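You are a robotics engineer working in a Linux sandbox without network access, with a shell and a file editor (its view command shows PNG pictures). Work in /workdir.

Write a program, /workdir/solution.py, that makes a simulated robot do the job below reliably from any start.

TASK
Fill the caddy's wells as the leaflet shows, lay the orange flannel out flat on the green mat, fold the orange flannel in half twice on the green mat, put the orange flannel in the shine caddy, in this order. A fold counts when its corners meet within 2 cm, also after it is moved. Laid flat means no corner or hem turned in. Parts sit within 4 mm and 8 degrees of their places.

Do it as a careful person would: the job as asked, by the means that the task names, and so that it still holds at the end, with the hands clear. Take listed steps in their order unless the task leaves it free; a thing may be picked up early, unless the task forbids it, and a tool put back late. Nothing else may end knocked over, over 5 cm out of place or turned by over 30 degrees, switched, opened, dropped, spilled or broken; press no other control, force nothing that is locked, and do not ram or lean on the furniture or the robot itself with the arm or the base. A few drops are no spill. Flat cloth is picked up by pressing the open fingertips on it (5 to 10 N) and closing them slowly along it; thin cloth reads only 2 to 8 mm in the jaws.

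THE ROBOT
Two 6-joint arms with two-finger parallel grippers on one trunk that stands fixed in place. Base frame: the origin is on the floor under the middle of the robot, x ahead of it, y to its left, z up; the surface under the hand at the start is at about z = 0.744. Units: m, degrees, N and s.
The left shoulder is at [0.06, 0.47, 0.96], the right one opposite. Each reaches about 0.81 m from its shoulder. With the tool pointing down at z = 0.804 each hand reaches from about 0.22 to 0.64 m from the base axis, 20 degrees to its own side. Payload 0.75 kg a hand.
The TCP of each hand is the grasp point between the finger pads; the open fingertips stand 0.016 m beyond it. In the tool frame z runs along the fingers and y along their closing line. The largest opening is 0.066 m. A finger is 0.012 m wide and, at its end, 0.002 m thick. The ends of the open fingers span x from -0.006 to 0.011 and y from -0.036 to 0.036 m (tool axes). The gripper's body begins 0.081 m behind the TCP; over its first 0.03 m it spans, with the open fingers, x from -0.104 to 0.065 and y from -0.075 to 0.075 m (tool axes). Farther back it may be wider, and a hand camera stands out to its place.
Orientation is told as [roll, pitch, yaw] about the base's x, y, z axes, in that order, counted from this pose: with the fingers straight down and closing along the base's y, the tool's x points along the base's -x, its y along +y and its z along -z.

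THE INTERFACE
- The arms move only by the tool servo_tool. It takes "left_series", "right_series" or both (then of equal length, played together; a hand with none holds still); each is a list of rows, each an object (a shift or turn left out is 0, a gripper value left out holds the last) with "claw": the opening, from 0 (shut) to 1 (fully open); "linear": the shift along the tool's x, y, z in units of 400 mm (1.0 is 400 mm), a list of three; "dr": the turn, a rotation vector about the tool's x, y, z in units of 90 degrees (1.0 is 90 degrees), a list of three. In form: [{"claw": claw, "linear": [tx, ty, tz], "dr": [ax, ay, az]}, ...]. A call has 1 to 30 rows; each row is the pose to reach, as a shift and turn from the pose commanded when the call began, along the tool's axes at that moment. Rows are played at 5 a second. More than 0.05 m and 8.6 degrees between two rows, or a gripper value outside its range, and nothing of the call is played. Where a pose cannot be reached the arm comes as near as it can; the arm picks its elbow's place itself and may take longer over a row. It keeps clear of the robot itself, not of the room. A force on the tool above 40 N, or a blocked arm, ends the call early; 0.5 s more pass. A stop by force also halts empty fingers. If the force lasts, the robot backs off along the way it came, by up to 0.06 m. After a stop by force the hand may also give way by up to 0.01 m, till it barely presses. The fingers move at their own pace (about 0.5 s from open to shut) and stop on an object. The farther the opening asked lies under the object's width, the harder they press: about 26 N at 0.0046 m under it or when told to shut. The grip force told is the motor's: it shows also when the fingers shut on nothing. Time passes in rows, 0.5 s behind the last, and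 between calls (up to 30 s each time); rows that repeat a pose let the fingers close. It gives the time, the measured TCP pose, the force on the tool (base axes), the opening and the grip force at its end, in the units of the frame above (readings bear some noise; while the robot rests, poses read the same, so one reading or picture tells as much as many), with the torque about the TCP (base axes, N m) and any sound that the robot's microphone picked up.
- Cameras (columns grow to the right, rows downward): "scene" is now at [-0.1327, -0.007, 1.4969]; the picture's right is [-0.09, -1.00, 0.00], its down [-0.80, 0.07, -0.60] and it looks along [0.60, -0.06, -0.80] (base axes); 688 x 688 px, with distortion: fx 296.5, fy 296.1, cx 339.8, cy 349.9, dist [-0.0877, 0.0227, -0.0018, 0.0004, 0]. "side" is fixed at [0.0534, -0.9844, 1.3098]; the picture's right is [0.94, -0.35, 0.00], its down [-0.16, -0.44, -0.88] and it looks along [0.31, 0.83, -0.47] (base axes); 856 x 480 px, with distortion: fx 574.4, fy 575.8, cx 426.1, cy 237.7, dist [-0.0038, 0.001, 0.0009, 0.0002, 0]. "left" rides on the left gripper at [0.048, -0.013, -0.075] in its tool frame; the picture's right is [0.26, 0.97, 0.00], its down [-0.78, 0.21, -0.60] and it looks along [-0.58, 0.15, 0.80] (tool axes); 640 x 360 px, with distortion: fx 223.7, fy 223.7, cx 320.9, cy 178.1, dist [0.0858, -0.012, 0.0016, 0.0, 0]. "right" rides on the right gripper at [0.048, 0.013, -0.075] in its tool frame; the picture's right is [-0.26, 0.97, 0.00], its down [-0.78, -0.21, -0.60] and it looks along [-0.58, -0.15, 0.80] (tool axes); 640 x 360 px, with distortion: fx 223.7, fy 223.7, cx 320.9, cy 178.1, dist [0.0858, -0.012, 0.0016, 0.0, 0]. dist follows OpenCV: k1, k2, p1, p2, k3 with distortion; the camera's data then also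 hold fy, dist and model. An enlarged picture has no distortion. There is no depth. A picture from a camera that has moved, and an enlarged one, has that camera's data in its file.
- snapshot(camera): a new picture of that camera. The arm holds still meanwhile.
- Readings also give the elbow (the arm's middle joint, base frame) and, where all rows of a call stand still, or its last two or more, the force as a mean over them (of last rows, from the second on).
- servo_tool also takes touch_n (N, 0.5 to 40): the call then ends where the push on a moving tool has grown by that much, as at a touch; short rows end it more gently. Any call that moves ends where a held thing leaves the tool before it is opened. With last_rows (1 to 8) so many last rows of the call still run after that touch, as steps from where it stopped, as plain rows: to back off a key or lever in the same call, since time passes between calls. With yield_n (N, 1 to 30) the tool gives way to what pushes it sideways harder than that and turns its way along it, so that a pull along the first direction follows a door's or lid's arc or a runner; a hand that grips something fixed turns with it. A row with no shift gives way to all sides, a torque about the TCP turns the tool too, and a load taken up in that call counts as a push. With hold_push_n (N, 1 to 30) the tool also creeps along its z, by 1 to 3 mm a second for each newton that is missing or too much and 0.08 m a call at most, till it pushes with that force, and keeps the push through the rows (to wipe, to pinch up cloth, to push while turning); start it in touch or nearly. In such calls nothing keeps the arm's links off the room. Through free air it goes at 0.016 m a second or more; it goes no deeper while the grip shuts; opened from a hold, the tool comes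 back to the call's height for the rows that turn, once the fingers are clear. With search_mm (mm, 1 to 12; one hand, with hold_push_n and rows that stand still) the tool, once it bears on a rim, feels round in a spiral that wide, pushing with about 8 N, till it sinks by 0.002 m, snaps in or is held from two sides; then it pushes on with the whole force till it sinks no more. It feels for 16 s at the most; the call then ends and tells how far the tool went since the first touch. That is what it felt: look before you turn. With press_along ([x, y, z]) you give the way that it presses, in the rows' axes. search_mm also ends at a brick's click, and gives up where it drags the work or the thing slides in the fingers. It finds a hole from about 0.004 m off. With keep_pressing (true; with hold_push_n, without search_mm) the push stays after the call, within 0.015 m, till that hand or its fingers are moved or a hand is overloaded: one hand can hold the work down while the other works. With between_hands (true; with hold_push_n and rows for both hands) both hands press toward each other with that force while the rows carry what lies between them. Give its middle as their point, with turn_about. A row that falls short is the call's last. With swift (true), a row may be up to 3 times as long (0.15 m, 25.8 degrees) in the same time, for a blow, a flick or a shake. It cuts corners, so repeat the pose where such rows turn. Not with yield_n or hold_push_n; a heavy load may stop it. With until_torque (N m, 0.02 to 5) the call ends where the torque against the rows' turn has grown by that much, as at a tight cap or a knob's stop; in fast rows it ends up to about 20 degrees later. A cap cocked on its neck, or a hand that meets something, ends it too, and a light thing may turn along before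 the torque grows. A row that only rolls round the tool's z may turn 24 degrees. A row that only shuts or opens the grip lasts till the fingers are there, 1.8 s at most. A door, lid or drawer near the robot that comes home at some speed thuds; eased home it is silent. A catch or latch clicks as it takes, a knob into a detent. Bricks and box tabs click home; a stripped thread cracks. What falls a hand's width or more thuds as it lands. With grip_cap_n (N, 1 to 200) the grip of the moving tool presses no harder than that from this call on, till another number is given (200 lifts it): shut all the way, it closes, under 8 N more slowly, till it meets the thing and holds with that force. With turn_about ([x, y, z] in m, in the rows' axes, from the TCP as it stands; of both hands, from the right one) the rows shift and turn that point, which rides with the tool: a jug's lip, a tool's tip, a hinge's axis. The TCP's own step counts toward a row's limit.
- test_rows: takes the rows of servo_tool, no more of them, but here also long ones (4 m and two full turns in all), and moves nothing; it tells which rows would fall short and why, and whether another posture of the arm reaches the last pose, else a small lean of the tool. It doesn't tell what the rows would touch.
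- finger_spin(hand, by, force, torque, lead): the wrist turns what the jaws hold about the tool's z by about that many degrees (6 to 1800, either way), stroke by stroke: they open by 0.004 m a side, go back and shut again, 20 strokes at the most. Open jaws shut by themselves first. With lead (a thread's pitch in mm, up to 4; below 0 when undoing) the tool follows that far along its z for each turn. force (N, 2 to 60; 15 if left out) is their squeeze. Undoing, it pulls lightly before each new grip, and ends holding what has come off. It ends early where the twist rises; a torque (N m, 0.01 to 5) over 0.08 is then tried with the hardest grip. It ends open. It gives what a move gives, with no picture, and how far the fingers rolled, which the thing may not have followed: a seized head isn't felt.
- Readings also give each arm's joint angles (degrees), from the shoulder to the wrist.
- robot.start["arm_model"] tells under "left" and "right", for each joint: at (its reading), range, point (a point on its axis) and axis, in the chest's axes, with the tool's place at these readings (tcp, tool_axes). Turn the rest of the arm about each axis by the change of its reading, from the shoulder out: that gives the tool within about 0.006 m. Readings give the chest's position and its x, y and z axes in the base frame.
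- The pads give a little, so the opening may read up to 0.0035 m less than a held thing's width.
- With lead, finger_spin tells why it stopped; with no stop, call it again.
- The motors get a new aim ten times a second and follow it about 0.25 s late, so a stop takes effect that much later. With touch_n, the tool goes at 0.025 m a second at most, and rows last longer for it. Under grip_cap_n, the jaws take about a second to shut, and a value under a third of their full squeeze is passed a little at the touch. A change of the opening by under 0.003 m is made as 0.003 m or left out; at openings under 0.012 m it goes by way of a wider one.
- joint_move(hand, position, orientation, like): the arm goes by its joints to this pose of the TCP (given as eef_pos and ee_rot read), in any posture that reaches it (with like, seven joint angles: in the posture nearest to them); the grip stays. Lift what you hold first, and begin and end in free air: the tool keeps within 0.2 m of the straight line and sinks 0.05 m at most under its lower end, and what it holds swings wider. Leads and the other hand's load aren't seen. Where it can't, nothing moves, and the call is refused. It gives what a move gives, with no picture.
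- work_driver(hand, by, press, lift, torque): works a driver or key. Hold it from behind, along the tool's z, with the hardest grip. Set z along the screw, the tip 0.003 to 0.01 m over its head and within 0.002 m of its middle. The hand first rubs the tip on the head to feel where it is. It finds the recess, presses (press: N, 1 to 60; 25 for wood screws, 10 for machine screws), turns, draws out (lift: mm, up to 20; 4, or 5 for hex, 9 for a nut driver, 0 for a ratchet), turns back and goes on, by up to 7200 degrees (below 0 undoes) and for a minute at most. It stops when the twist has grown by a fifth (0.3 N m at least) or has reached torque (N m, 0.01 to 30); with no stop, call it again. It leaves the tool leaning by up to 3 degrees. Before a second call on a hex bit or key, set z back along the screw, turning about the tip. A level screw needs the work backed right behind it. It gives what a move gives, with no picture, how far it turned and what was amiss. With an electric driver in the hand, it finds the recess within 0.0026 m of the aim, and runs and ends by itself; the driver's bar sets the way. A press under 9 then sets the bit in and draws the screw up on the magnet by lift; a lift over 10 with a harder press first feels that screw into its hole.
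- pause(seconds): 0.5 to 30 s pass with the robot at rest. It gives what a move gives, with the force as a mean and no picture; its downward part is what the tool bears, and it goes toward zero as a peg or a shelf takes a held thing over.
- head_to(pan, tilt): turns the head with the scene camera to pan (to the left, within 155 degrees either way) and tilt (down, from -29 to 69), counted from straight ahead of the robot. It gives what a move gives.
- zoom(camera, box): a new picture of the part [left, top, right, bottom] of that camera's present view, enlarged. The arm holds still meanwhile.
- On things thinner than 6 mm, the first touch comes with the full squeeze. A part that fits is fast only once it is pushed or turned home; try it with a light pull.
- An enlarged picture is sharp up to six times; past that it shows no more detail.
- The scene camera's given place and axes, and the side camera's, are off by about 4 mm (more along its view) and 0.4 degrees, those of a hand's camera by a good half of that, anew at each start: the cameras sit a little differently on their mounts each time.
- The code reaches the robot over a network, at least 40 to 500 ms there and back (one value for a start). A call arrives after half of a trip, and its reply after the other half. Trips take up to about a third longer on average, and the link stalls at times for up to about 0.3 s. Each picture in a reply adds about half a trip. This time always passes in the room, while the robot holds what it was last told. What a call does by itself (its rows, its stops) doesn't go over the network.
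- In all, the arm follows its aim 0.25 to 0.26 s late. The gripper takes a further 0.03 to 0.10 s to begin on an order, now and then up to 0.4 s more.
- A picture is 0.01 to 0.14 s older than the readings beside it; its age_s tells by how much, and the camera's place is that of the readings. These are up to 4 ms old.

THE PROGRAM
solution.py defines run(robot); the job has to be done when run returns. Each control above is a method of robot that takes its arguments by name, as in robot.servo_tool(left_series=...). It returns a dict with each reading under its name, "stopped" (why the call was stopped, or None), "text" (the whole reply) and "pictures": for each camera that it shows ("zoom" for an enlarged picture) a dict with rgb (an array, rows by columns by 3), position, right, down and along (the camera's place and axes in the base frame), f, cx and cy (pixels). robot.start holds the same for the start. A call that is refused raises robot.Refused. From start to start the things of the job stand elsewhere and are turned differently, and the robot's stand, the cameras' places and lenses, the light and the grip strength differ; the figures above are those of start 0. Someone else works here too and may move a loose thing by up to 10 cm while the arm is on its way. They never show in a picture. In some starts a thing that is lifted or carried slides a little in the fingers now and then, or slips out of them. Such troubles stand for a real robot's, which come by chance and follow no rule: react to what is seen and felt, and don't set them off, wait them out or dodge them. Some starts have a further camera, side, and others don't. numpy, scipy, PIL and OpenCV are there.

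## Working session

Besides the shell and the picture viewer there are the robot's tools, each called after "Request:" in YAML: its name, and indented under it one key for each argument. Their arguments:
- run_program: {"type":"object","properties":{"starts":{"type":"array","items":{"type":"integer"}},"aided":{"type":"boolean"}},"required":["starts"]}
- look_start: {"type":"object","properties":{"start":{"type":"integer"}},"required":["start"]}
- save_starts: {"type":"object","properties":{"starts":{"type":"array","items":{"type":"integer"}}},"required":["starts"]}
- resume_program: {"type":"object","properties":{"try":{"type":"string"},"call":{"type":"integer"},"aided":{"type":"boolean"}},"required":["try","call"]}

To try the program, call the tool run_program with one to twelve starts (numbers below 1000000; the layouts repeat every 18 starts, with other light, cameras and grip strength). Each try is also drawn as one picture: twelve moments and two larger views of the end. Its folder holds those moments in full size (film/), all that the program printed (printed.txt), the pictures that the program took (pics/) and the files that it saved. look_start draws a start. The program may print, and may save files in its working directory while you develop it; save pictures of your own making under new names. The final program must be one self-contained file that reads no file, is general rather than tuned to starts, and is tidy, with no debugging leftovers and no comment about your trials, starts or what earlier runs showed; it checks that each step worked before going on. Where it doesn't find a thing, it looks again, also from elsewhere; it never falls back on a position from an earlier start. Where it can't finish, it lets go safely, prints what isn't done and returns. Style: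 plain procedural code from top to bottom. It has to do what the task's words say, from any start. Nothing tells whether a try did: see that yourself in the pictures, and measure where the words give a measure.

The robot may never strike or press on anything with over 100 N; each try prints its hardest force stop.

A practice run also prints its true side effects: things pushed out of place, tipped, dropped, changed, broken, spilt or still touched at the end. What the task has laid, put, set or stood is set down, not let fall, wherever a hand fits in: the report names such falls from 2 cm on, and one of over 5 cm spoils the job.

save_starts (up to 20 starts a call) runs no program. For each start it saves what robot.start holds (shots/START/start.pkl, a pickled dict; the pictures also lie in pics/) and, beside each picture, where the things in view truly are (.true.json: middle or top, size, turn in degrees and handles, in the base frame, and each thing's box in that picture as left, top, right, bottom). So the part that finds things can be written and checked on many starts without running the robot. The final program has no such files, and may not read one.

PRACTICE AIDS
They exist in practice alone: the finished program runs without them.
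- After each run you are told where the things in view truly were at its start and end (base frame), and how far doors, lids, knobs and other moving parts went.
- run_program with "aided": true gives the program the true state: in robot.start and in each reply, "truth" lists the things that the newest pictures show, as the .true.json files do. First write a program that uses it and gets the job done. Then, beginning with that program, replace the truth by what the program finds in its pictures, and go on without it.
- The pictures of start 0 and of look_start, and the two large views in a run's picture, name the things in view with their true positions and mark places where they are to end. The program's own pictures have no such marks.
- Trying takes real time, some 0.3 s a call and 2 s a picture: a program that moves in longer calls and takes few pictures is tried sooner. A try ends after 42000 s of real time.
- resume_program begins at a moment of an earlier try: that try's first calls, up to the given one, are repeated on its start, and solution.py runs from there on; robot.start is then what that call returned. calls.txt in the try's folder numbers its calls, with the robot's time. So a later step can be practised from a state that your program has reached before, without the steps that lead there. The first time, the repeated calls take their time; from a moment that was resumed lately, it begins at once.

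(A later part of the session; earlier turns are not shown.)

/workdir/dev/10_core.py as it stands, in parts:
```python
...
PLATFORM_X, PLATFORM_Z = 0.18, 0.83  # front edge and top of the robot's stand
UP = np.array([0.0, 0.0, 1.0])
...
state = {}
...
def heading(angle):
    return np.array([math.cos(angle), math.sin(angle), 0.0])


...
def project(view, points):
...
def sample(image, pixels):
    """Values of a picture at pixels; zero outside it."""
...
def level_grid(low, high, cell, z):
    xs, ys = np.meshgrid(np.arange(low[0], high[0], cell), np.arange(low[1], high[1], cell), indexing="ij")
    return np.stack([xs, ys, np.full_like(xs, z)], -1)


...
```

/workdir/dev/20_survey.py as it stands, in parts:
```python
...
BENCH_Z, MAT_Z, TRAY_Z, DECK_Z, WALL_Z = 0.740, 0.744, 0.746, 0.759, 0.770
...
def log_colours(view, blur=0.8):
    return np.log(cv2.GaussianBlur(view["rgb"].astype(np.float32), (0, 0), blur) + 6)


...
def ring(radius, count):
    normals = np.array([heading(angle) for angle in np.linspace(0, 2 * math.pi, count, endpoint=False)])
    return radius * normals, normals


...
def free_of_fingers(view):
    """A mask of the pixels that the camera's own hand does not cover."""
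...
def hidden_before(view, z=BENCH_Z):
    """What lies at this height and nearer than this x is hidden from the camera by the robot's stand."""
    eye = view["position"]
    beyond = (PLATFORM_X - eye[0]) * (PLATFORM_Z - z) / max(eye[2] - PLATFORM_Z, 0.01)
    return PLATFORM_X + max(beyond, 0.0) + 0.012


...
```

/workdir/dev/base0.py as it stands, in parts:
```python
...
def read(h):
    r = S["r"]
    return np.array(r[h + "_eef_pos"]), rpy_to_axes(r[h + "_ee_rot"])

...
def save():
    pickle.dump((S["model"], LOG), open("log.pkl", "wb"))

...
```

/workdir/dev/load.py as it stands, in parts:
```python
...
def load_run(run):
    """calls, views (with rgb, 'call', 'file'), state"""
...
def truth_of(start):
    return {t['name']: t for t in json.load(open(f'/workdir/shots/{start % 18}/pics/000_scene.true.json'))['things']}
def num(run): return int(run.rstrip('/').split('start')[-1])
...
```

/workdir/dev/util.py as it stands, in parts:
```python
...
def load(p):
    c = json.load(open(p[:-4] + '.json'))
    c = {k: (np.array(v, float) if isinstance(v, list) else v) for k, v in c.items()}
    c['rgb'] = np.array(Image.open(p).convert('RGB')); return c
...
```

```bash
cd /workdir; for s in 1 14 7 12; do echo "== $s"; cut -c1-210 runs/026_start$s/log.txt | sed -E 's/np\.(int64|float64)//g; s/([0-9]\.[0-9]{4})[0-9]+/\1/g' | grep -v MARK; done
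```

```text
== 1
3 t7 cached calibration
7 t7 SEEN wax tin [0.344 0.301 0.74 ] [0.344, 0.299, 0.753] [ 0.4862 -0.4579  0.0025]
7 t7 WELL GRIP 0.0 16.3355
10 t12 CLOSE left wax tin [0.3432 0.3005 0.74  ] 0.7602 ((33), (33), (0.3032)) [0.344, 0.299, 0.753]
12 t14 CLOSE left wax tin [0.3436 0.3001 0.74  ] 0.9124 ((44), (44), (0.6690)) [0.344, 0.299, 0.753]
19 t21 gripped left [0.3461 0.2994 0.7731] miss [-0.   0.9  0.1] [-0.  -0.2  0.4] F [2.2, -0.5, 5.9] w 0.0541 23.2
23 t28 stood left [ 0.3558 -0.0177  0.779 ] miss [-0.9 -0.5  1.9] [-0.1 -0.1 -0.1] F [-0.1, 0.1, 7.1] w 0.0541 23.3
29 t41 CLOSE right wax tin [ 0.3563 -0.0125  0.744 ] 0.7237 ((24), (24), (0.2707)) [0.356, -0.015, 0.757]
31 t43 CLOSE right wax tin None 0.2167 ((24), (24), (0.2707)) [0.386, -0.1, 0.757]
37 t49 SEEN wax tin [ 0.389 -0.101  0.744] [0.386, -0.1, 0.757] [ 0.486  -0.4578  0.0025]
37 t49 WELL GRIP 0.0 16.3621
40 t55 CLOSE right wax tin None 0.7242 ((24), (24), (0.2707)) [0.386, -0.1, 0.757]
41 t56 TROUBLE the wax tin is not in its well
46 t61 SEEN dauber [0.311 0.088 0.74 ] [0.312, 0.089, 0.779] [ 0.4859 -0.4577  0.0021]
46 t61 WELL GRIP 0.0 65.6578
49 t67 CLOSE left dauber [0.3119 0.0884 0.74  ] 0.8956 ((33), (33), (0.2332)) [0.312, 0.089, 0.779]
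51 t68 CLOSE left dauber [0.3117 0.0887 0.74  ] 0.8056 ((35), (35), (0.2535)) [0.312, 0.089, 0.779]
57 t75 gripped left [0.3132 0.086  0.7743] miss [-0.2 -0.2 -0.7] [-0.3  0.1 -0.3] F [5.7, -8.8, 0.0] w 0.0264 22.6
61 t81 stood left [ 0.354  -0.0175  0.7783] miss [-3.   0.3  0.1] [0.  0.6 0.3] F [-4.9, 9.1, 4.3] w 0.0264 22.7
67 t94 CLOSE right dauber [ 0.3543 -0.0125  0.744 ] 0.9240 ((34), (34), (0.2124)) [0.354, -0.015, 0.783]
69 t95 CLOSE right dauber [ 0.3544 -0.0127  0.744 ] 0.9522 ((36), (36), (0.2174)) [0.354, -0.015, 0.783]
76 t103 gripped right [ 0.3554 -0.009   0.7773] miss [-0.7  1.2 -1.7] [-0.  -0.1 -0.1] F [8.5, 12.5, 0.8] w 0.0264 22.8
80 t110 CADDY [ 0.4862 -0.4566  0.0087  0.0007] [ 0.4859 -0.4577  0.0021] 0.0264
80 t110 INHAND [ 0.0036 -0.      0.0333] False ((15), (15), (0.1176))
82 t111 CADDY [ 0.4864 -0.4562  0.0122  0.0002] [ 0.4859 -0.4577  0.0021] 0.0264
82 t111 INHAND [ 0.0036 -0.      0.0333] [ 0.0042 -0.0006  0.0333] ((17), (17), (0.1435))
87 t115 over well right [ 0.3869 -0.4338  0.7988] miss [1.8 0.4 2.3] [-0.  -0.6  0.2] F [7.6, 1.3, -4.1] w 0.0264 22.1
88 t115 TRUE OFF [0.0015 0.     0.055 ]
89 t117 tried 0.7520 right [ 0.3835 -0.4345  0.7854] miss [-1.7 -0.4 -1. ] [-0.2  0.1 -0. ] F [1.6, 0.5, 3.3] w 0.0264 22.6
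90 t118 seated 0.7494 right [ 0.3839 -0.4347  0.7828] miss [-1.2 -0.5  3.4] [-0.1  0.  -0.1] F [-1.2, 0.3, 16.6] w 0.0264 22.2
94 t122 CHECK [ 0.3837 -0.4375  0.7462] None 0.6116 ((17), (17), (0.1435)) {'name': 'dauber', 'centre': [0.381, -0.441, 0.785], 'size': [0.028, 0.028, 0.078], 
99 t126 SEEN dauber [0.608 0.1   0.74 ] [0.381, -0.441, 0.785] [ 0.486  -0.4577  0.0022]
99 t126 WELL GRIP 0.0 65.6643
102 t133 CLOSE left dauber None 0.2542 ((17), (17), (0.1435)) [0.381, -0.441, 0.785]
103 t134 TROUBLE the dauber is not in its well
108 t138 SEEN cream jar [0.218 0.232 0.74 ] [0.4, 0.086, 0.764] [ 0.4859 -0.4577  0.002 ]
108 t138 WELL GRIP 0.0 -74.3945
111 t144 CLOSE left cream jar None 0.6277 ((17), (17), (0.1435)) [0.4, 0.086, 0.764]
117 t150 SEEN cream jar [0.218 0.253 0.74 ] [0.4, 0.086, 0.764] [ 0.4859 -0.4577  0.0021]
117 t150 WELL GRIP 0.0 -74.4069
120 t155 CLOSE left cream jar None 0.6277 ((17), (17), (0.1435)) [0.4, 0.086, 0.764]
121 t156 TROUBLE the cream jar is not in its well
126 t161 SEEN edge dye bottle [ 0.401 -0.104  0.744] [0.374, 0.156, 0.777] [ 0.486  -0.4578  0.0019]
126 t161 WELL GRIP 0.0 -64.3723
129 t167 CLOSE right edge dye bottle None 0.5515 ((17), (17), (0.1435)) [0.374, 0.156, 0.777]
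135 t172 SEEN edge dye bottle [ 0.401 -0.104  0.744] [0.374, 0.156, 0.777] [ 0.486  -0.4577  0.0017]
135 t172 WELL GRIP 0.0 -64.3643
138 t178 CLOSE right edge dye bottle None 0.5594 ((17), (17), (0.1435)) [0.374, 0.156, 0.777]
139 t179 TROUBLE the edge dye bottle is not in its well
== 14
3 t8 cached calibration
7 t8 SEEN wax tin [0.23  0.553 0.74 ] [0.238, 0.553, 0.753] [ 0.329  -0.2585  0.0025]
7 t8 WELL GRIP 0.0 30.5247
10 t13 CLOSE left wax tin [0.2365 0.5557 0.74  ] 0.7364 ((36), (36), (0.1549)) [0.238, 0.553, 0.753]
12 t14 CLOSE left wax tin [0.2366 0.5552 0.74  ] 0.8567 ((35), (35), (0.2712)) [0.238, 0.553, 0.753]
19 t22 gripped left [0.2435 0.5584 0.7724] miss [ 2.3  0.8 -0.1] [-0.3  0.  -0.2] F [-4.4, -4.7, 1.9] w 0.0544 33.1
23 t32 stood left [ 0.3237 -0.0187  0.7746] miss [-1.9  1.3 -1.8] [ 0.4  0.1 -0.6] F [-5.7, 10.6, 4.4] w 0.0544 33.0
29 t45 CLOSE right wax tin [ 0.3207 -0.0125  0.744 ] 0.7194 ((23), (23), (0.1014)) [0.325, -0.014, 0.757]
31 t47 CLOSE right wax tin None 0.2782 ((23), (23), (0.1014)) [0.299, -0.072, 0.757]
37 t54 SEEN wax tin [ 0.293 -0.071  0.744] [0.299, -0.072, 0.757] [ 0.3291 -0.2585  0.0024]
37 t54 WELL GRIP 0.0 30.5192
40 t60 CLOSE right wax tin [ 0.2945 -0.0704  0.744 ] 0.7554 ((23), (23), (0.1828)) [0.299, -0.072, 0.757]
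42 t62 CLOSE right wax tin None 0.8458 ((23), (23), (0.1828)) [0.299, -0.072, 0.757]
43 t64 TROUBLE the wax tin is not in its well
48 t68 SEEN dauber [0.221 0.316 0.74 ] [0.225, 0.315, 0.779] [ 0.329  -0.2584  0.0027]
48 t68 WELL GRIP -0.1396 54.2719
51 t74 CLOSE left dauber None 0.5563 ((23), (23), (0.1828)) [0.225, 0.315, 0.779]
57 t80 SEEN dauber [ 0.221 -0.134  0.746] [0.225, 0.315, 0.779] [ 0.329  -0.2584  0.0026]
57 t80 WELL GRIP -0.1396 54.2604
60 t86 CLOSE right dauber None 0.6119 ((23), (23), (0.1828)) [0.225, 0.315, 0.779]
61 t87 TROUBLE the dauber is not in its well
66 t92 SEEN cream jar [0.317 0.523 0.74 ] [0.325, 0.525, 0.764] [ 0.3289 -0.2584  0.0026]
66 t92 WELL GRIP 0.4188 126.3218
69 t97 CLOSE left cream jar None 0.4401 ((23), (23), (0.1828)) [0.325, 0.525, 0.764]
75 t100 SEEN cream jar [0.317 0.523 0.74 ] [0.325, 0.525, 0.764] [ 0.3289 -0.2584  0.0025]
75 t100 WELL GRIP 0.4188 126.3226
78 t105 CLOSE left cream jar None 0.4696 ((23), (23), (0.1828)) [0.325, 0.525, 0.764]
79 t106 TROUBLE the cream jar is not in its well
84 t109 SEEN edge dye bottle [0.284 0.394 0.74 ] [0.285, 0.388, 0.777] [ 0.329  -0.2583  0.0024]
84 t109 WELL GRIP 0.4188 114.9326
87 t114 CLOSE left edge dye bottle [0.2829 0.3887 0.74  ] 0.8825 ((34), (33), (0.1073)) [0.285, 0.388, 0.777]
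89 t115 CLOSE left edge dye bottle [0.2829 0.3891 0.74  ] 0.9125 ((35), (33), (0.1230)) [0.285, 0.388, 0.777]
95 t122 gripped left [0.2858 0.389  0.7814] miss [ 0.1  0.8 -0.6] [ 0.  0. -0.] F [1.2, 0.9, 3.2] w 0.0304 32.5
99 t130 stood left [ 0.3233 -0.0163  0.7857] miss [1.9 1.2 0.2] [ 0.1 -0.  -0.3] F [1.4, -1.6, 2.1] w 0.0304 32.2
105 t144 CLOSE right edge dye bottle None 0.6931 ((35), (33), (0.1230)) [0.328, -0.014, 0.781]
111 t150 SEEN edge dye bottle [ 0.335 -0.014  0.744] [0.328, -0.014, 0.781] [ 0.3289 -0.2584  0.0024]
111 t150 WELL GRIP 0.4188 114.9342
114 t156 CLOSE right edge dye bottle None 0.6559 ((35), (33), (0.1230)) [0.328, -0.014, 0.781]
115 t158 TROUBLE the edge dye bottle is not in its well
== 7
3 t7 cached calibration
7 t7 SEEN wax tin [0.32  0.331 0.74 ] [0.327, 0.327, 0.753] [ 0.4302 -0.4552 -0.001 ]
7 t7 WELL GRIP 0.0 20.0869
10 t13 CLOSE left wax tin [0.3229 0.3324 0.74  ] 0.8060 ((26), (26), (0.1098)) [0.327, 0.327, 0.753]
12 t14 CLOSE left wax tin [0.3235 0.333  0.74  ] 0.8838 ((27), (27), (0.0708)) [0.327, 0.327, 0.753]
19 t21 gripped left [0.3257 0.3311 0.7735] miss [-0.5 -0.5  0.5] [-0.2 -0.  -0.1] F [2.4, -0.6, 4.7] w 0.0545 25.0
23 t29 stood left [ 0.3212 -0.0164  0.776 ] miss [-0.1  1.1 -1.4] [ 0.3  0.2 -0.4] F [-1.6, 4.3, 4.1] w 0.0545 24.5
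29 t43 CLOSE right wax tin None 0.7288 ((27), (27), (0.0708)) [0.324, -0.019, 0.757]
35 t48 SEEN wax tin [ 0.323 -0.014  0.744] [0.324, -0.019, 0.757] [ 0.4302 -0.4552 -0.0011]
35 t48 WELL GRIP 0.0 20.0881
38 t55 CLOSE right wax tin [ 0.3212 -0.0129  0.744 ] 0.7293 ((17), (17), (0.1205)) [0.324, -0.019, 0.757]
40 t56 CLOSE right wax tin [ 0.3211 -0.0128  0.744 ] 0.7919 ((16), (16), (0.1605)) [0.324, -0.019, 0.757]
46 t62 gripped right [ 0.3247 -0.0092  0.7796] miss [2.2 1.  2.6] [ 0.2 -0.3 -0.1] F [-1.8, -1.8, 0.2] w 0.0541 25.0
50 t68 CADDY [ 0.4311 -0.4548 -0.0021  0.0012] [ 0.4302 -0.4552 -0.0011] 0.0541
50 t68 INHAND [0.0052 0.     0.0356] False ((16), (16), (0.1605))
52 t69 CADDY [ 0.4309 -0.4546 -0.0009  0.0009] [ 0.4302 -0.4552 -0.0011] 0.0541
52 t69 INHAND [0.0052 0.     0.0356] False ((16), (16), (0.1605))
57 t73 over well right [ 0.3318 -0.3698  0.7979] miss [-1.6 -0.  -1.6] [-0.2  0.3  0.2] F [0.4, 0.9, 2.6] w 0.0541 24.6
58 t73 TRUE OFF [-0.0015 -0.001   0.032 ]
59 t75 tried 0.7501 right [ 0.3303 -0.3701  0.7865] miss [-3.1 -0.3 -2.9] [-0.2  0.5  0.4] F [0.0, 0.2, 2.1] w 0.0541 24.9
60 t76 seated 0.7428 right [ 0.3307 -0.3702  0.7792] miss [-2.7 -0.5 -3.2] [-0.2  0.5  0.6] F [0.1, 1.2, 4.0] w 0.0541 25.0
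64 t80 CHECK [ 0.3285 -0.3715  0.7469] None 0.8804 ((16), (16), (0.1605)) {'name': 'wax tin', 'centre': [0.33, -0.378, 0.759], 'size': [0.056, 0.056, 0.027], '
64 t80 TROUBLE the wax tin is not in its well
69 t84 SEEN dauber [0.44  0.208 0.74 ] [0.307, 0.157, 0.779] [ 0.4296 -0.4555  0.0009]
69 t84 WELL GRIP 0.0 57.3328
72 t89 CLOSE left dauber None 0.3443 ((16), (16), (0.1605)) [0.307, 0.157, 0.779]
78 t94 SEEN dauber [0.44  0.208 0.74 ] [0.307, 0.157, 0.779] [ 0.4296 -0.4556  0.001 ]
78 t94 WELL GRIP 0.0 57.3232
81 t100 CLOSE left dauber None 0.3753 ((16), (16), (0.1605)) [0.307, 0.157, 0.779]
82 t100 TROUBLE the dauber is not in its well
87 t104 SEEN cream jar [0.401 0.13  0.74 ] [0.402, 0.125, 0.764] [ 0.4296 -0.4555  0.0008]
87 t104 WELL GRIP 0.0 -74.8380
90 t110 CLOSE left cream jar [0.3985 0.1307 0.74  ] 0.5589 ((29), (29), (0.2145)) [0.402, 0.125, 0.764]
92 t112 CLOSE left cream jar [0.3983 0.1314 0.74  ] 0.6251 ((30), (30), (0.2413)) [0.402, 0.125, 0.764]
99 t119 gripped left [0.3988 0.1301 0.7754] miss [-1.6  0.9 -0.6] [0.4 0.2 0.1] F [3.3, -2.9, -1.1] w 0.0426 25.2
103 t126 stood left [ 0.3181 -0.0148  0.7783] miss [-2.4  1.1 -1.1] [ 0.2  0.2 -0.6] F [-1.7, 1.8, 5.2] w 0.0426 25.0
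109 t139 CLOSE right cream jar [ 0.3187 -0.0121  0.744 ] 0.5588 ((18), (18), (0.1878)) [0.322, -0.018, 0.768]
111 t140 CLOSE right cream jar [ 0.3184 -0.012   0.744 ] 0.5690 ((17), (17), (0.1380)) [0.322, -0.018, 0.768]
117 t146 gripped right [ 0.3208 -0.007   0.7798] miss [ 0.9  2.4 -0.2] [ 0.2 -0.3 -0.3] F [-1.7, -2.6, 0.9] w 0.043 25.1
121 t154 CADDY None [ 0.4296 -0.4555  0.0008] 0.043
126 t164 stood right [ 0.3223 -0.0117  0.7798] miss [-0.6 -1.7  0. ] [-0.  -0.1  0.5] F [2.0, 2.6, 8.0] w 0.043 24.7
133 t172 SEEN cream jar [0.308 0.076 0.74 ] [0.324, -0.024, 0.768] [ 0.4297 -0.4555  0.0007]
133 t172 WELL GRIP 0.0 -74.8357
136 t178 CLOSE left cream jar None 0.5254 ((17), (17), (0.1380)) [0.324, -0.024, 0.768]
137 t179 TROUBLE the cream jar is not in its well
142 t184 SEEN edge dye bottle [0.308 0.073 0.74 ] [0.305, 0.067, 0.777] [ 0.4297 -0.4555  0.0006]
142 t184 WELL GRIP 0.0 -66.7754
145 t190 CLOSE left edge dye bottle None 0.8625 ((17), (17), (0.1380)) [0.305, 0.067, 0.777]
151 t195 SEEN edge dye bottle [0.308 0.073 0.74 ] [0.305, 0.067, 0.777] [ 0.4297 -0.4555  0.0005]
151 t195 WELL GRIP 0.0 -66.7731
154 t201 CLOSE left edge dye bottle None 0.8501 ((17), (17), (0.1380)) [0.305, 0.067, 0.777]
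155 t202 TROUBLE the edge dye bottle is not in its well
== 12
3 t8 cached calibration
7 t8 SEEN wax tin [0.236 0.22  0.74 ] [0.24, 0.217, 0.753] [ 0.3853 -0.406   0.0051]
7 t8 WELL GRIP 0.0 33.3648
10 t15 CLOSE left wax tin [0.233  0.2181 0.74  ] 0.7637 ((20), (20), (0.4320)) [0.24, 0.217, 0.753]
12 t17 CLOSE left wax tin [0.2336 0.2177 0.74  ] 0.9216 ((22), (22), (0.5863)) [0.24, 0.217, 0.753]
18 t25 gripped left [0.2361 0.2145 0.7729] miss [ 0.4 -1.2 -0.1] [ 0.1  0.2 -0.1] F [-2.6, 4.2, 2.0] w 0.0541 33.1
22 t32 stood left [ 0.3227 -0.0175  0.7784] miss [0.8 1.  1.6] [ 0.1  0.1 -0.4] F [-1.0, 3.0, 6.9] w 0.0541 33.1
28 t46 CLOSE right wax tin [ 0.3218 -0.0112  0.744 ] 0.8077 ((25), (25), (0.1130)) [0.324, -0.015, 0.757]
30 t48 CLOSE right wax tin [ 0.3217 -0.011   0.744 ] 0.8313 ((40), (40), (0.3644)) [0.324, -0.015, 0.757]
37 t57 gripped right [ 0.3227 -0.0096  0.7758] miss [-0.6 -1.2 -1.2] [-0.   0.1 -0.2] F [1.3, 2.4, -0.7] w 0.0546 32.9
41 t63 CADDY [ 0.385  -0.406   0.0065  0.0015] [ 0.3853 -0.406   0.0051] 0.0546
41 t63 INHAND [0.0016 0.     0.0318] False ((40), (40), (0.3644))
43 t65 CADDY [ 0.3849 -0.4055  0.0083  0.0017] [ 0.3853 -0.406   0.0051] 0.0546
43 t65 INHAND [0.0016 0.     0.0318] False ((40), (40), (0.3644))
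48 t70 over well right [ 0.2847 -0.3216  0.7984] miss [1.6 0.9 1.9] [ 0.1 -0.3  0.1] F [0.3, -0.8, -7.0] w 0.0546 32.6
49 t70 TRUE OFF [ 0.0005 -0.      0.035 ]
50 t72 tried 0.7516 right [ 0.2821 -0.3224  0.7851] miss [-1.   0.1 -1.4] [-0.1 -0.   0. ] F [1.2, 1.1, 3.6] w 0.0546 33.2
51 t74 seated 0.7447 right [ 0.2822 -0.322   0.7781] miss [-0.9  0.5 -1.3] [-0. -0.  0.] F [1.8, 1.0, 4.2] w 0.0546 33.4
55 t78 CHECK [ 0.2817 -0.3234  0.7477] None 0.8909 ((40), (40), (0.3644)) {'name': 'wax tin', 'centre': [0.28, -0.328, 0.759], 'size': [0.056, 0.056, 0.027], '
60 t82 SEEN wax tin [ 0.2   -0.098  0.74 ] [0.28, -0.328, 0.759] [ 0.3852 -0.406   0.0052]
60 t82 WELL GRIP 0.0 33.3826
63 t90 CLOSE right wax tin None 0.5960 ((40), (40), (0.3644)) [0.28, -0.328, 0.759]
64 t91 TROUBLE the wax tin is not in its well
69 t98 SEEN dauber [0.263 0.427 0.74 ] [0.265, 0.424, 0.779] [ 0.3851 -0.4059  0.0052]
69 t98 WELL GRIP 0.0 60.5712
72 t104 CLOSE left dauber [0.2544 0.4245 0.74  ] 0.8636 ((28), (27), (0.4737)) [0.265, 0.424, 0.779]
74 t105 CLOSE left dauber [0.2545 0.4245 0.74  ] 0.8184 ((28), (28), (0.8382)) [0.265, 0.424, 0.779]
79 t113 gripped left [0.2565 0.425  0.774 ] miss [-0.9  1.2 -1. ] [0.  0.1 0.7] F [1.6, 0.8, 2.9] w 0.0264 31.8
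83 t122 stood left [ 0.3239 -0.0145  0.7799] miss [3.1 2.  1.9] [-0.1 -0.1 -0. ] F [0.3, 1.6, 7.4] w 0.0264 31.6
89 t136 CLOSE right dauber [ 0.3256 -0.0082  0.744 ] 0.8660 ((32), (32), (0.8376)) [0.326, -0.014, 0.783]
91 t137 CLOSE right dauber [ 0.3253 -0.0084  0.744 ] 0.8228 ((30), (29), (0.6960)) [0.326, -0.014, 0.783]
98 t146 gripped right [ 0.3283 -0.0058  0.7797] miss [ 1.5 -0.1  0.7] [ 0.1 -0.4 -0.3] F [7.7, 11.1, 0.3] w 0.0264 32.9
102 t153 CADDY [ 0.3846 -0.4053  0.009   0.001 ] [ 0.3851 -0.4059  0.0052] 0.0264
102 t153 INHAND [0.0038 0.     0.0357] [ 0.0036 -0.0012  0.0357] ((17), (17), (0.0999))
104 t155 CADDY None [ 0.3851 -0.4059  0.0052] 0.0264
109 t165 stood right [ 0.3212 -0.0132  0.7798] miss [-0.7 -1.5  0.1] [-0.  -0.1 -0.2] F [0.7, 0.5, 5.8] w 0.0264 32.1
116 t173 SEEN dauber [ 0.323 -0.02   0.744] [0.321, -0.022, 0.783] [ 0.3852 -0.406   0.005 ]
116 t173 WELL GRIP 0.0 60.5634
119 t181 CLOSE right dauber [ 0.3202 -0.0165  0.744 ] 0.8100 ((25), (25), (0.5572)) [0.321, -0.022, 0.783]
121 t182 CLOSE right dauber [ 0.3203 -0.0166  0.744 ] 0.8102 ((27), (27), (0.6096)) [0.321, -0.022, 0.783]
127 t191 gripped right [ 0.3233 -0.0116  0.7785] miss [ 1.5  2.4 -0.5] [-0.1 -0.2  0.2] F [-0.7, -1.5, -0.1] w 0.0264 32.7
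131 t197 CADDY [ 0.3847 -0.4055  0.0079  0.0014] [ 0.3852 -0.406   0.005 ] 0.0264
131 t197 INHAND [0.0058 0.     0.0345] [ 0.0032 -0.0013  0.0344] ((19), (18), (0.1109))
133 t199 CADDY None [ 0.3852 -0.406   0.005 ] 0.0264
138 t209 stood right [ 0.3217 -0.0107  0.7783] miss [-1.2 -0.7 -0.2] [-0.1 -0.  -0.1] F [0.1, -0.2, 6.6] w 0.0264 32.3
140 t212 TROUBLE the dauber is not in its well
145 t218 SEEN cream jar [0.587 0.472 0.74 ] [0.317, 0.267, 0.764] [ 0.3852 -0.4059  0.005 ]
145 t218 WELL GRIP 0.0 76.7964
148 t224 CLOSE left cream jar None 0.3838 ((19), (18), (0.1109)) [0.317, 0.267, 0.764]
154 t229 SEEN cream jar [0.59  0.472 0.74 ] [0.317, 0.267, 0.764] [ 0.3852 -0.406   0.005 ]
154 t229 WELL GRIP 0.0 76.7825
157 t236 CLOSE left cream jar None 0.3912 ((19), (18), (0.1109)) [0.317, 0.267, 0.764]
158 t237 TROUBLE the cream jar is not in its well
163 t240 SEEN edge dye bottle [0.335 0.181 0.74 ] [0.333, 0.174, 0.777] [ 0.3852 -0.4059  0.0051]
163 t240 WELL GRIP 0.0 -68.0159
166 t247 CLOSE left edge dye bottle None 0.6266 ((19), (18), (0.1109)) [0.333, 0.174, 0.777]
172 t253 SEEN edge dye bottle [0.335 0.181 0.74 ] [0.333, 0.174, 0.777] [ 0.3853 -0.406   0.0049]
172 t253 WELL GRIP 0.0 -68.0254
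175 t260 CLOSE left edge dye bottle None 0.6125 ((19), (18), (0.1109)) [0.333, 0.174, 0.777]
176 t262 TROUBLE the edge dye bottle is not in its well
```

```bash
cd /workdir && cat > dev/crops.py <<'E'
exec(open('/workdir/dev/load.py').read())
from PIL import ImageDraw
# crops of each part in every view: crops.py kind name runs...
kind, name = sys.argv[1], sys.argv[2]
tiles=[]
for run in sys.argv[3:]:
    calls, views, st = load_run(run); state.update(st)
    t0=truth_of(num(run)); off=np.r_[st['mat'][:2]-t0['green mat']['top'][:2],0]
    last=None
    for v in views:
        if (kind=='hand')!=('hand' in v) or (kind!='hand' and 'dist' in v and np.any(v['dist'])): continue
        for nm in name.split(','):
            t=v['truth'].get(nm) or t0[nm]; c=np.array(t['centre'])+off
            d=np.linalg.norm(c-v['position'])
            if kind=='hand' and d>0.23: continue
            p=project(v,c); r=v['f']*0.055/d
            h,w=v['rgb'].shape[:2]
            if not(0<p[0]<w and 0<p[1]<h): continue
            key=(nm,tuple(np.round(p/6)),round(r/3))
            if kind!='hand' and any(k==(run,nm,tuple(np.round(c,2))) for k,_ in tiles): continue
            if key==last: continue
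            last=key
            im=Image.fromarray(v['rgb']).crop([int(a) for a in (p[0]-r,p[1]-r,p[0]+r,p[1]+r)]).resize((160,160),Image.BICUBIC)
            ImageDraw.Draw(im).text((2,0),'%d:%d %s'%(num(run),v['call'],v.get('hand','')[:1]),fill=(255,255,0))
            tiles.append(((run,nm,tuple(np.round(c,2))),im))
cols=10; W=Image.new('RGB',(160*cols,160*(-(-len(tiles)//cols))))
for i,(k,im) in enumerate(tiles): W.paste(im,(160*(i%cols),160*(i//cols)))
W.save('/workdir/pics/m.png'); print(len(tiles))
E
python3 dev/crops.py zoom "wax tin,dauber,cream jar,edge dye bottle" runs/026_*; cp pics/m.png pics/m1.png; python3 dev/crops.py hand "wax tin,dauber,cream jar,edge dye bottle" runs/026_*
```

```text
26
96
```

View /workdir/pics/m1.png

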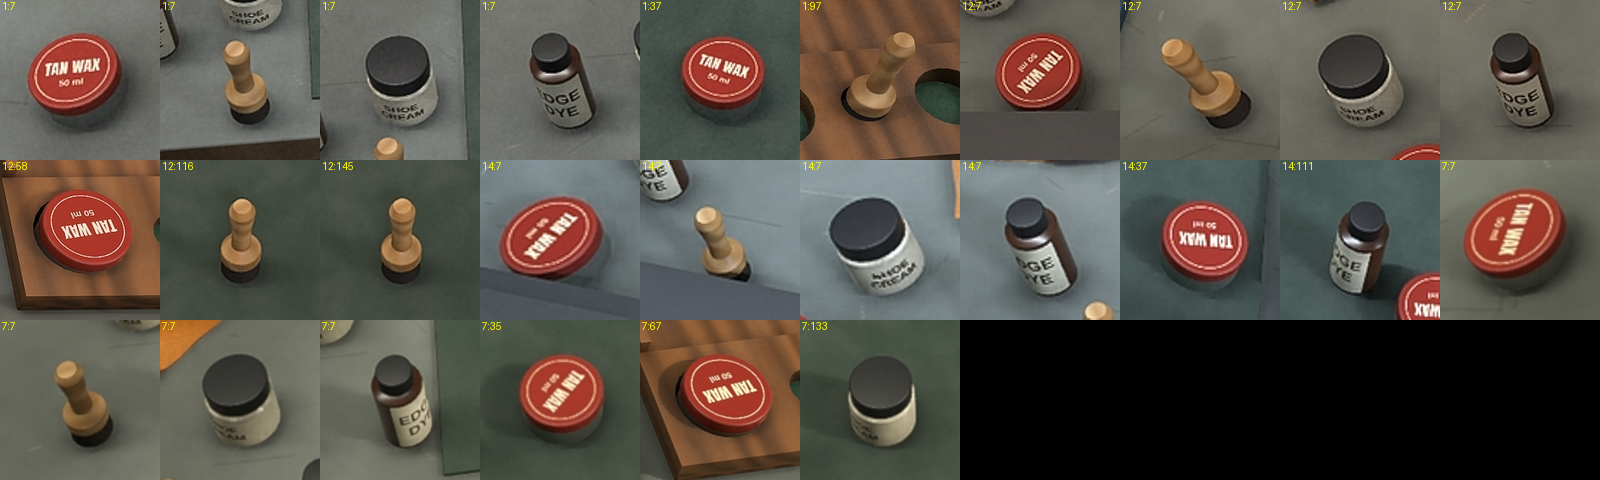

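View /workdir/pics/m.png

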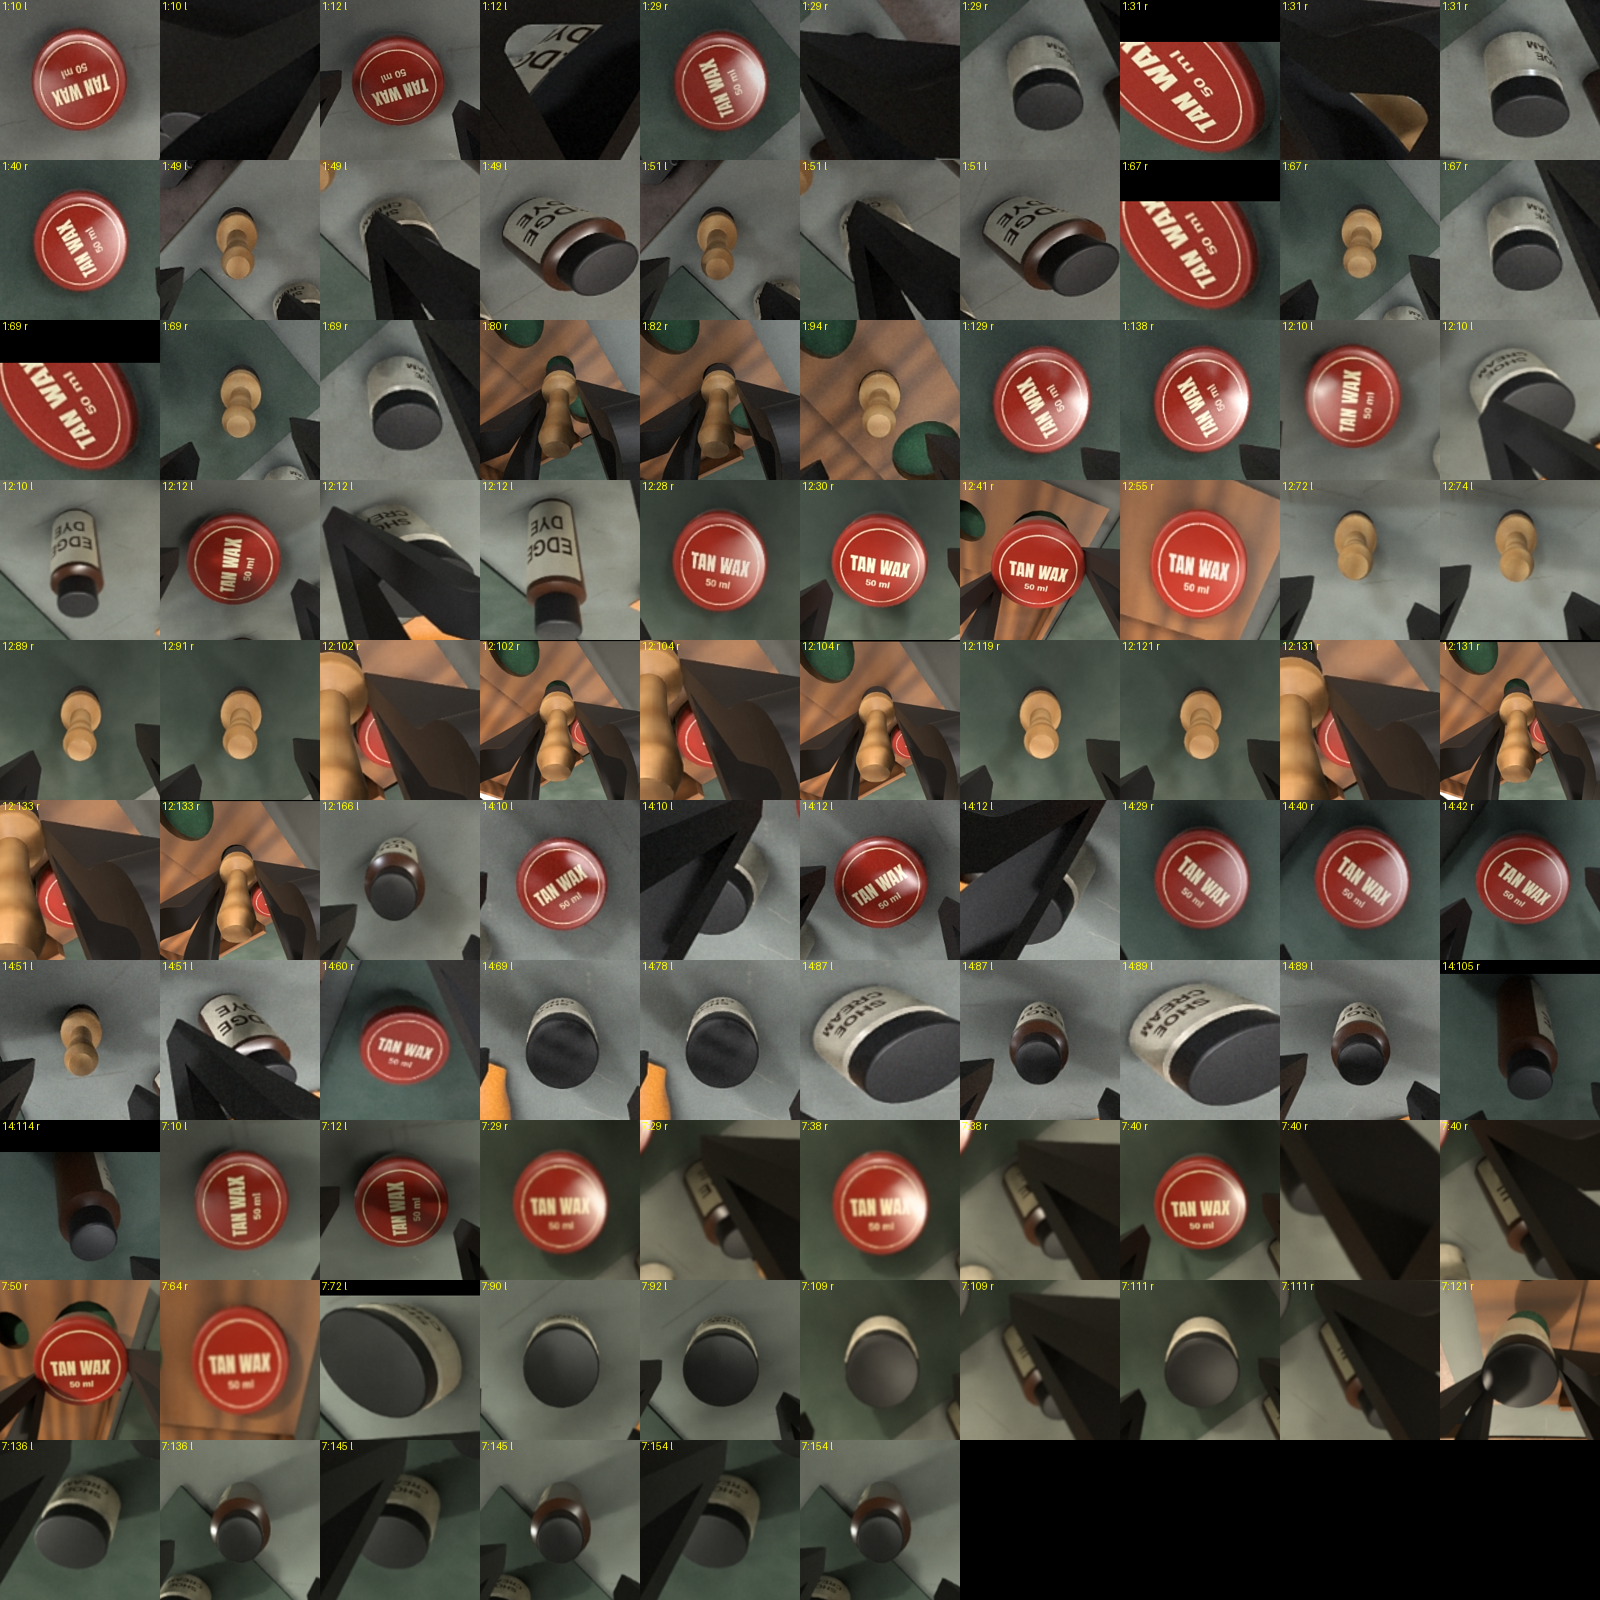

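```bash
cd /workdir
cat > dev/shape.py <<'E'
PARTS = [
    {"name": "wax tin", "radius": 0.028, "height": 0.027, "grip": 0.017,
     "shape": [(0.0, 0.018, 0.027), (0.018, 0.0262, 0.028)]},
    {"name": "dauber", "radius": 0.014, "height": 0.078, "grip": 0.019,
     "shape": [(0.0, 0.018, 0.0135), (0.018, 0.026, 0.014), (0.032, 0.064, 0.0068), (0.067, 0.074, 0.0088)]},
    {"name": "cream jar", "radius": 0.022, "height": 0.048, "grip": 0.020,
     "shape": [(0.001, 0.033, 0.022), (0.036, 0.0473, 0.021)]},
    {"name": "edge dye bottle", "radius": 0.0165, "height": 0.075, "grip": 0.026,
     "shape": [(0.001, 0.053, 0.0165), (0.062, 0.0745, 0.0118)]}]


def outline_marks(part, span, rise):
    """Points on the edges that a part shows to an eye this far off along x and this high, and the way they run."""
    points, tangents = [], []
    for low, high, radius in part["shape"]:
        circle, normals = ring(radius, round(1300 * radius))
        for z in (low, high):
            points.append(circle + z * UP)
            tangents.append(np.cross(normals, UP))
        for sign in (1, -1):
            heights = np.arange(low + 0.002, high, 0.005)
            points.append(radius * heading(sign * math.acos(min(radius / span, 1))) + heights[:, None] * UP)
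            tangents.append(np.tile(UP, (len(heights), 1)))
    points, tangents = np.concatenate(points), np.concatenate(tangents)
    sight = np.array([span, 0, rise]) - points
    rays = points + np.arange(0.001, 0.1, 0.001)[:, None, None] * sight / np.linalg.norm(sight, axis=1, keepdims=True)
    hidden = np.any([(rays[..., 2] > low) & (rays[..., 2] < high) & (np.hypot(rays[..., 0], rays[..., 1]) < radius - 1e-4)
                     for low, high, radius in part["shape"]], (0, 1))
    return points[~hidden], tangents[~hidden]


def edge_field(view, blur):
    """For each pixel, the doubled direction of its colour edge, of unit length where the edge is distinct."""
    colours = log_colours(view, blur)
    across, down = (cv2.Sobel(colours, -1, *order) / 8 for order in ((1, 0), (0, 1)))
    field = np.stack([(across ** 2 - down ** 2).sum(-1), 2 * (across * down).sum(-1)], -1)
    return field / ((across ** 2 + down ** 2).sum(-1, keepdims=True) + (EPS / blur) ** 2)

EPS=0.05
def match_part(view, part, low, high, z, cell):
    """Places between two corners, and how well the edges in a picture agree with a part standing at each."""
    places = level_grid(low, high, cell, z).reshape(-1, 3)
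    eye = view["position"] - places
    points, tangents = outline_marks(part, np.linalg.norm(eye.mean(0)[:2]), eye[0, 2])
    field = edge_field(view, max(0.9, 0.4 * cell * view["f"] / np.linalg.norm(eye.mean(0))))
    turns = Rotation.from_rotvec(np.arctan2(eye[:, 1], eye[:, 0])[:, None] * UP).as_matrix().transpose(0, 2, 1)
    marks = places[:, None] + points @ turns
    pixels = project(view, marks)
    along = (project(view, marks + 0.001 * tangents @ turns) - pixels) @ [1, 1j]
    doubled = -(along / np.abs(along)) ** 2
    shown = sample(free_of_fingers(view), pixels) * (marks[..., 0] > hidden_before(view, marks[..., 2]))
    agree = (sample(field, pixels) @ [1, -1j] * doubled).real
    return places, (agree * shown).sum(1) / np.maximum(shown.sum(1), 0.7 * len(points))
E
python3 - <<'E'
s=open('/workdir/dev/20_survey.py').read()
s=s.replace("return PLATFORM_X + max(beyond, 0.0) + 0.012","return PLATFORM_X + np.maximum(beyond, 0.0) + 0.012")
open('/workdir/dev/20_survey.py','w').write(s)
E
cat > dev/t23.py <<'E'
exec(open('/workdir/dev/load.py').read())
exec(open('/workdir/dev/shape.py').read())
import time
for run in sys.argv[1:]:
    calls, views, st = load_run(run); state.update(st)
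    t0=truth_of(num(run)); off=np.r_[st['mat'][:2]-t0['green mat']['top'][:2],0]
    zs=[v for i,v in enumerate(views) if 'hand' not in v and not np.any(v.get('dist',0)) and project(v,np.array([.4,.3,.74]))[0]>0 and v['f']<1100]
    done=set()
    for v in zs:
        low, high = np.array([PLATFORM_X + 0.02, -0.14]), np.array([0.62, state["mat"][1] + 0.57])
        for part in PARTS:
            t=v['truth'].get(part['name']) or t0[part['name']]; c=np.array(t['centre'])+off
            key=(part['name'],tuple(np.round(c,2)))
            if key in done: continue
            done.add(key); tt=time.time()
            places,sc=match_part(v,part,low,high,BENCH_Z,0.003)
            near=np.linalg.norm((places-c)[:,:2],axis=1)<0.012
            if near.any():
                k=np.where(near,sc,-1).argmax(); true=(round(sc[k],2),np.round(1000*(places[k]-c)[:2]))
            else: true=None
            k=np.where(np.linalg.norm((places-c)[:,:2],axis=1)>0.025,sc,-1).argmax()
            print(num(run),v['call'],part['name'][:8],true,'false %.2f'%sc[k],places[k][:2],'%.1fs'%(time.time()-tt))
E
python3 dev/t23.py runs/026_* | sed 's/np.float64//'
```

```text
1 7 wax tin ((0.86), array([-0., -0.])) false 0.37 [0.311 0.076] 0.6s
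1 7 dauber ((0.72), array([ 2., -0.])) false 0.35 [0.365 0.154] 0.4s
1 7 cream ja ((0.75), array([ 1., -0.])) false 0.67 [0.332 0.295] 0.4s
1 7 edge dye ((0.66), array([3., 2.])) false 0.31 [0.284 0.085] 0.3s
1 37 wax tin ((0.84), array([ 3., -0.])) false 0.36 [0.311 0.076] 0.3s
1 99 dauber None false 0.37 [0.365 0.154] 0.4s
12 7 wax tin ((0.61), array([ 2., -1.])) false 0.39 [0.323 0.28 ] 0.4s
12 7 dauber ((0.68), array([ 1., -1.])) false 0.33 [0.32  0.175] 0.4s
12 7 cream ja ((0.8), array([-0., -0.])) false 0.59 [0.236 0.217] 0.4s
12 7 edge dye ((0.7), array([ 2., -0.])) false 0.42 [0.236 0.4  ] 0.3s
12 60 wax tin None false 0.39 [0.323 0.28 ] 0.4s
12 116 dauber ((0.72), array([5., 1.])) false 0.33 [0.32  0.175] 0.4s
12 145 dauber ((0.68), array([4., 1.])) false 0.33 [0.32  0.175] 0.3s
14 7 wax tin ((0.59), array([-3.,  1.])) false 0.43 [0.323 0.541] 0.7s
14 7 dauber ((0.39), array([-2.,  2.])) false 0.35 [0.269 0.379] 0.7s
14 7 cream ja ((0.78), array([-3.,  2.])) false 0.53 [0.227 0.541] 0.6s
14 7 edge dye ((0.65), array([-2.,  1.])) false 0.39 [ 0.575 -0.074] 0.6s
14 37 wax tin ((0.88), array([-1., -1.])) false 0.42 [0.323 0.541] 0.7s
14 111 edge dye ((0.59), array([0., 1.])) false 0.38 [ 0.575 -0.074] 0.7s
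7 7 wax tin ((0.79), array([-0., -1.])) false 0.38 [0.563 0.226] 0.6s
7 7 dauber ((0.69), array([2., 1.])) false 0.35 [0.293 0.07 ] 0.4s
7 7 cream ja ((0.77), array([ 3., -0.])) false 0.70 [0.314 0.325] 0.4s
7 7 edge dye ((0.74), array([1., 1.])) false 0.32 [0.272 0.067] 0.3s
7 35 wax tin ((0.87), array([ 3., -0.])) false 0.38 [0.563 0.226] 0.4s
7 69 wax tin None false 0.38 [0.563 0.226] 0.5s
7 133 cream ja ((0.68), array([3., 2.])) false 0.43 [0.311 0.07 ] 0.4s
```

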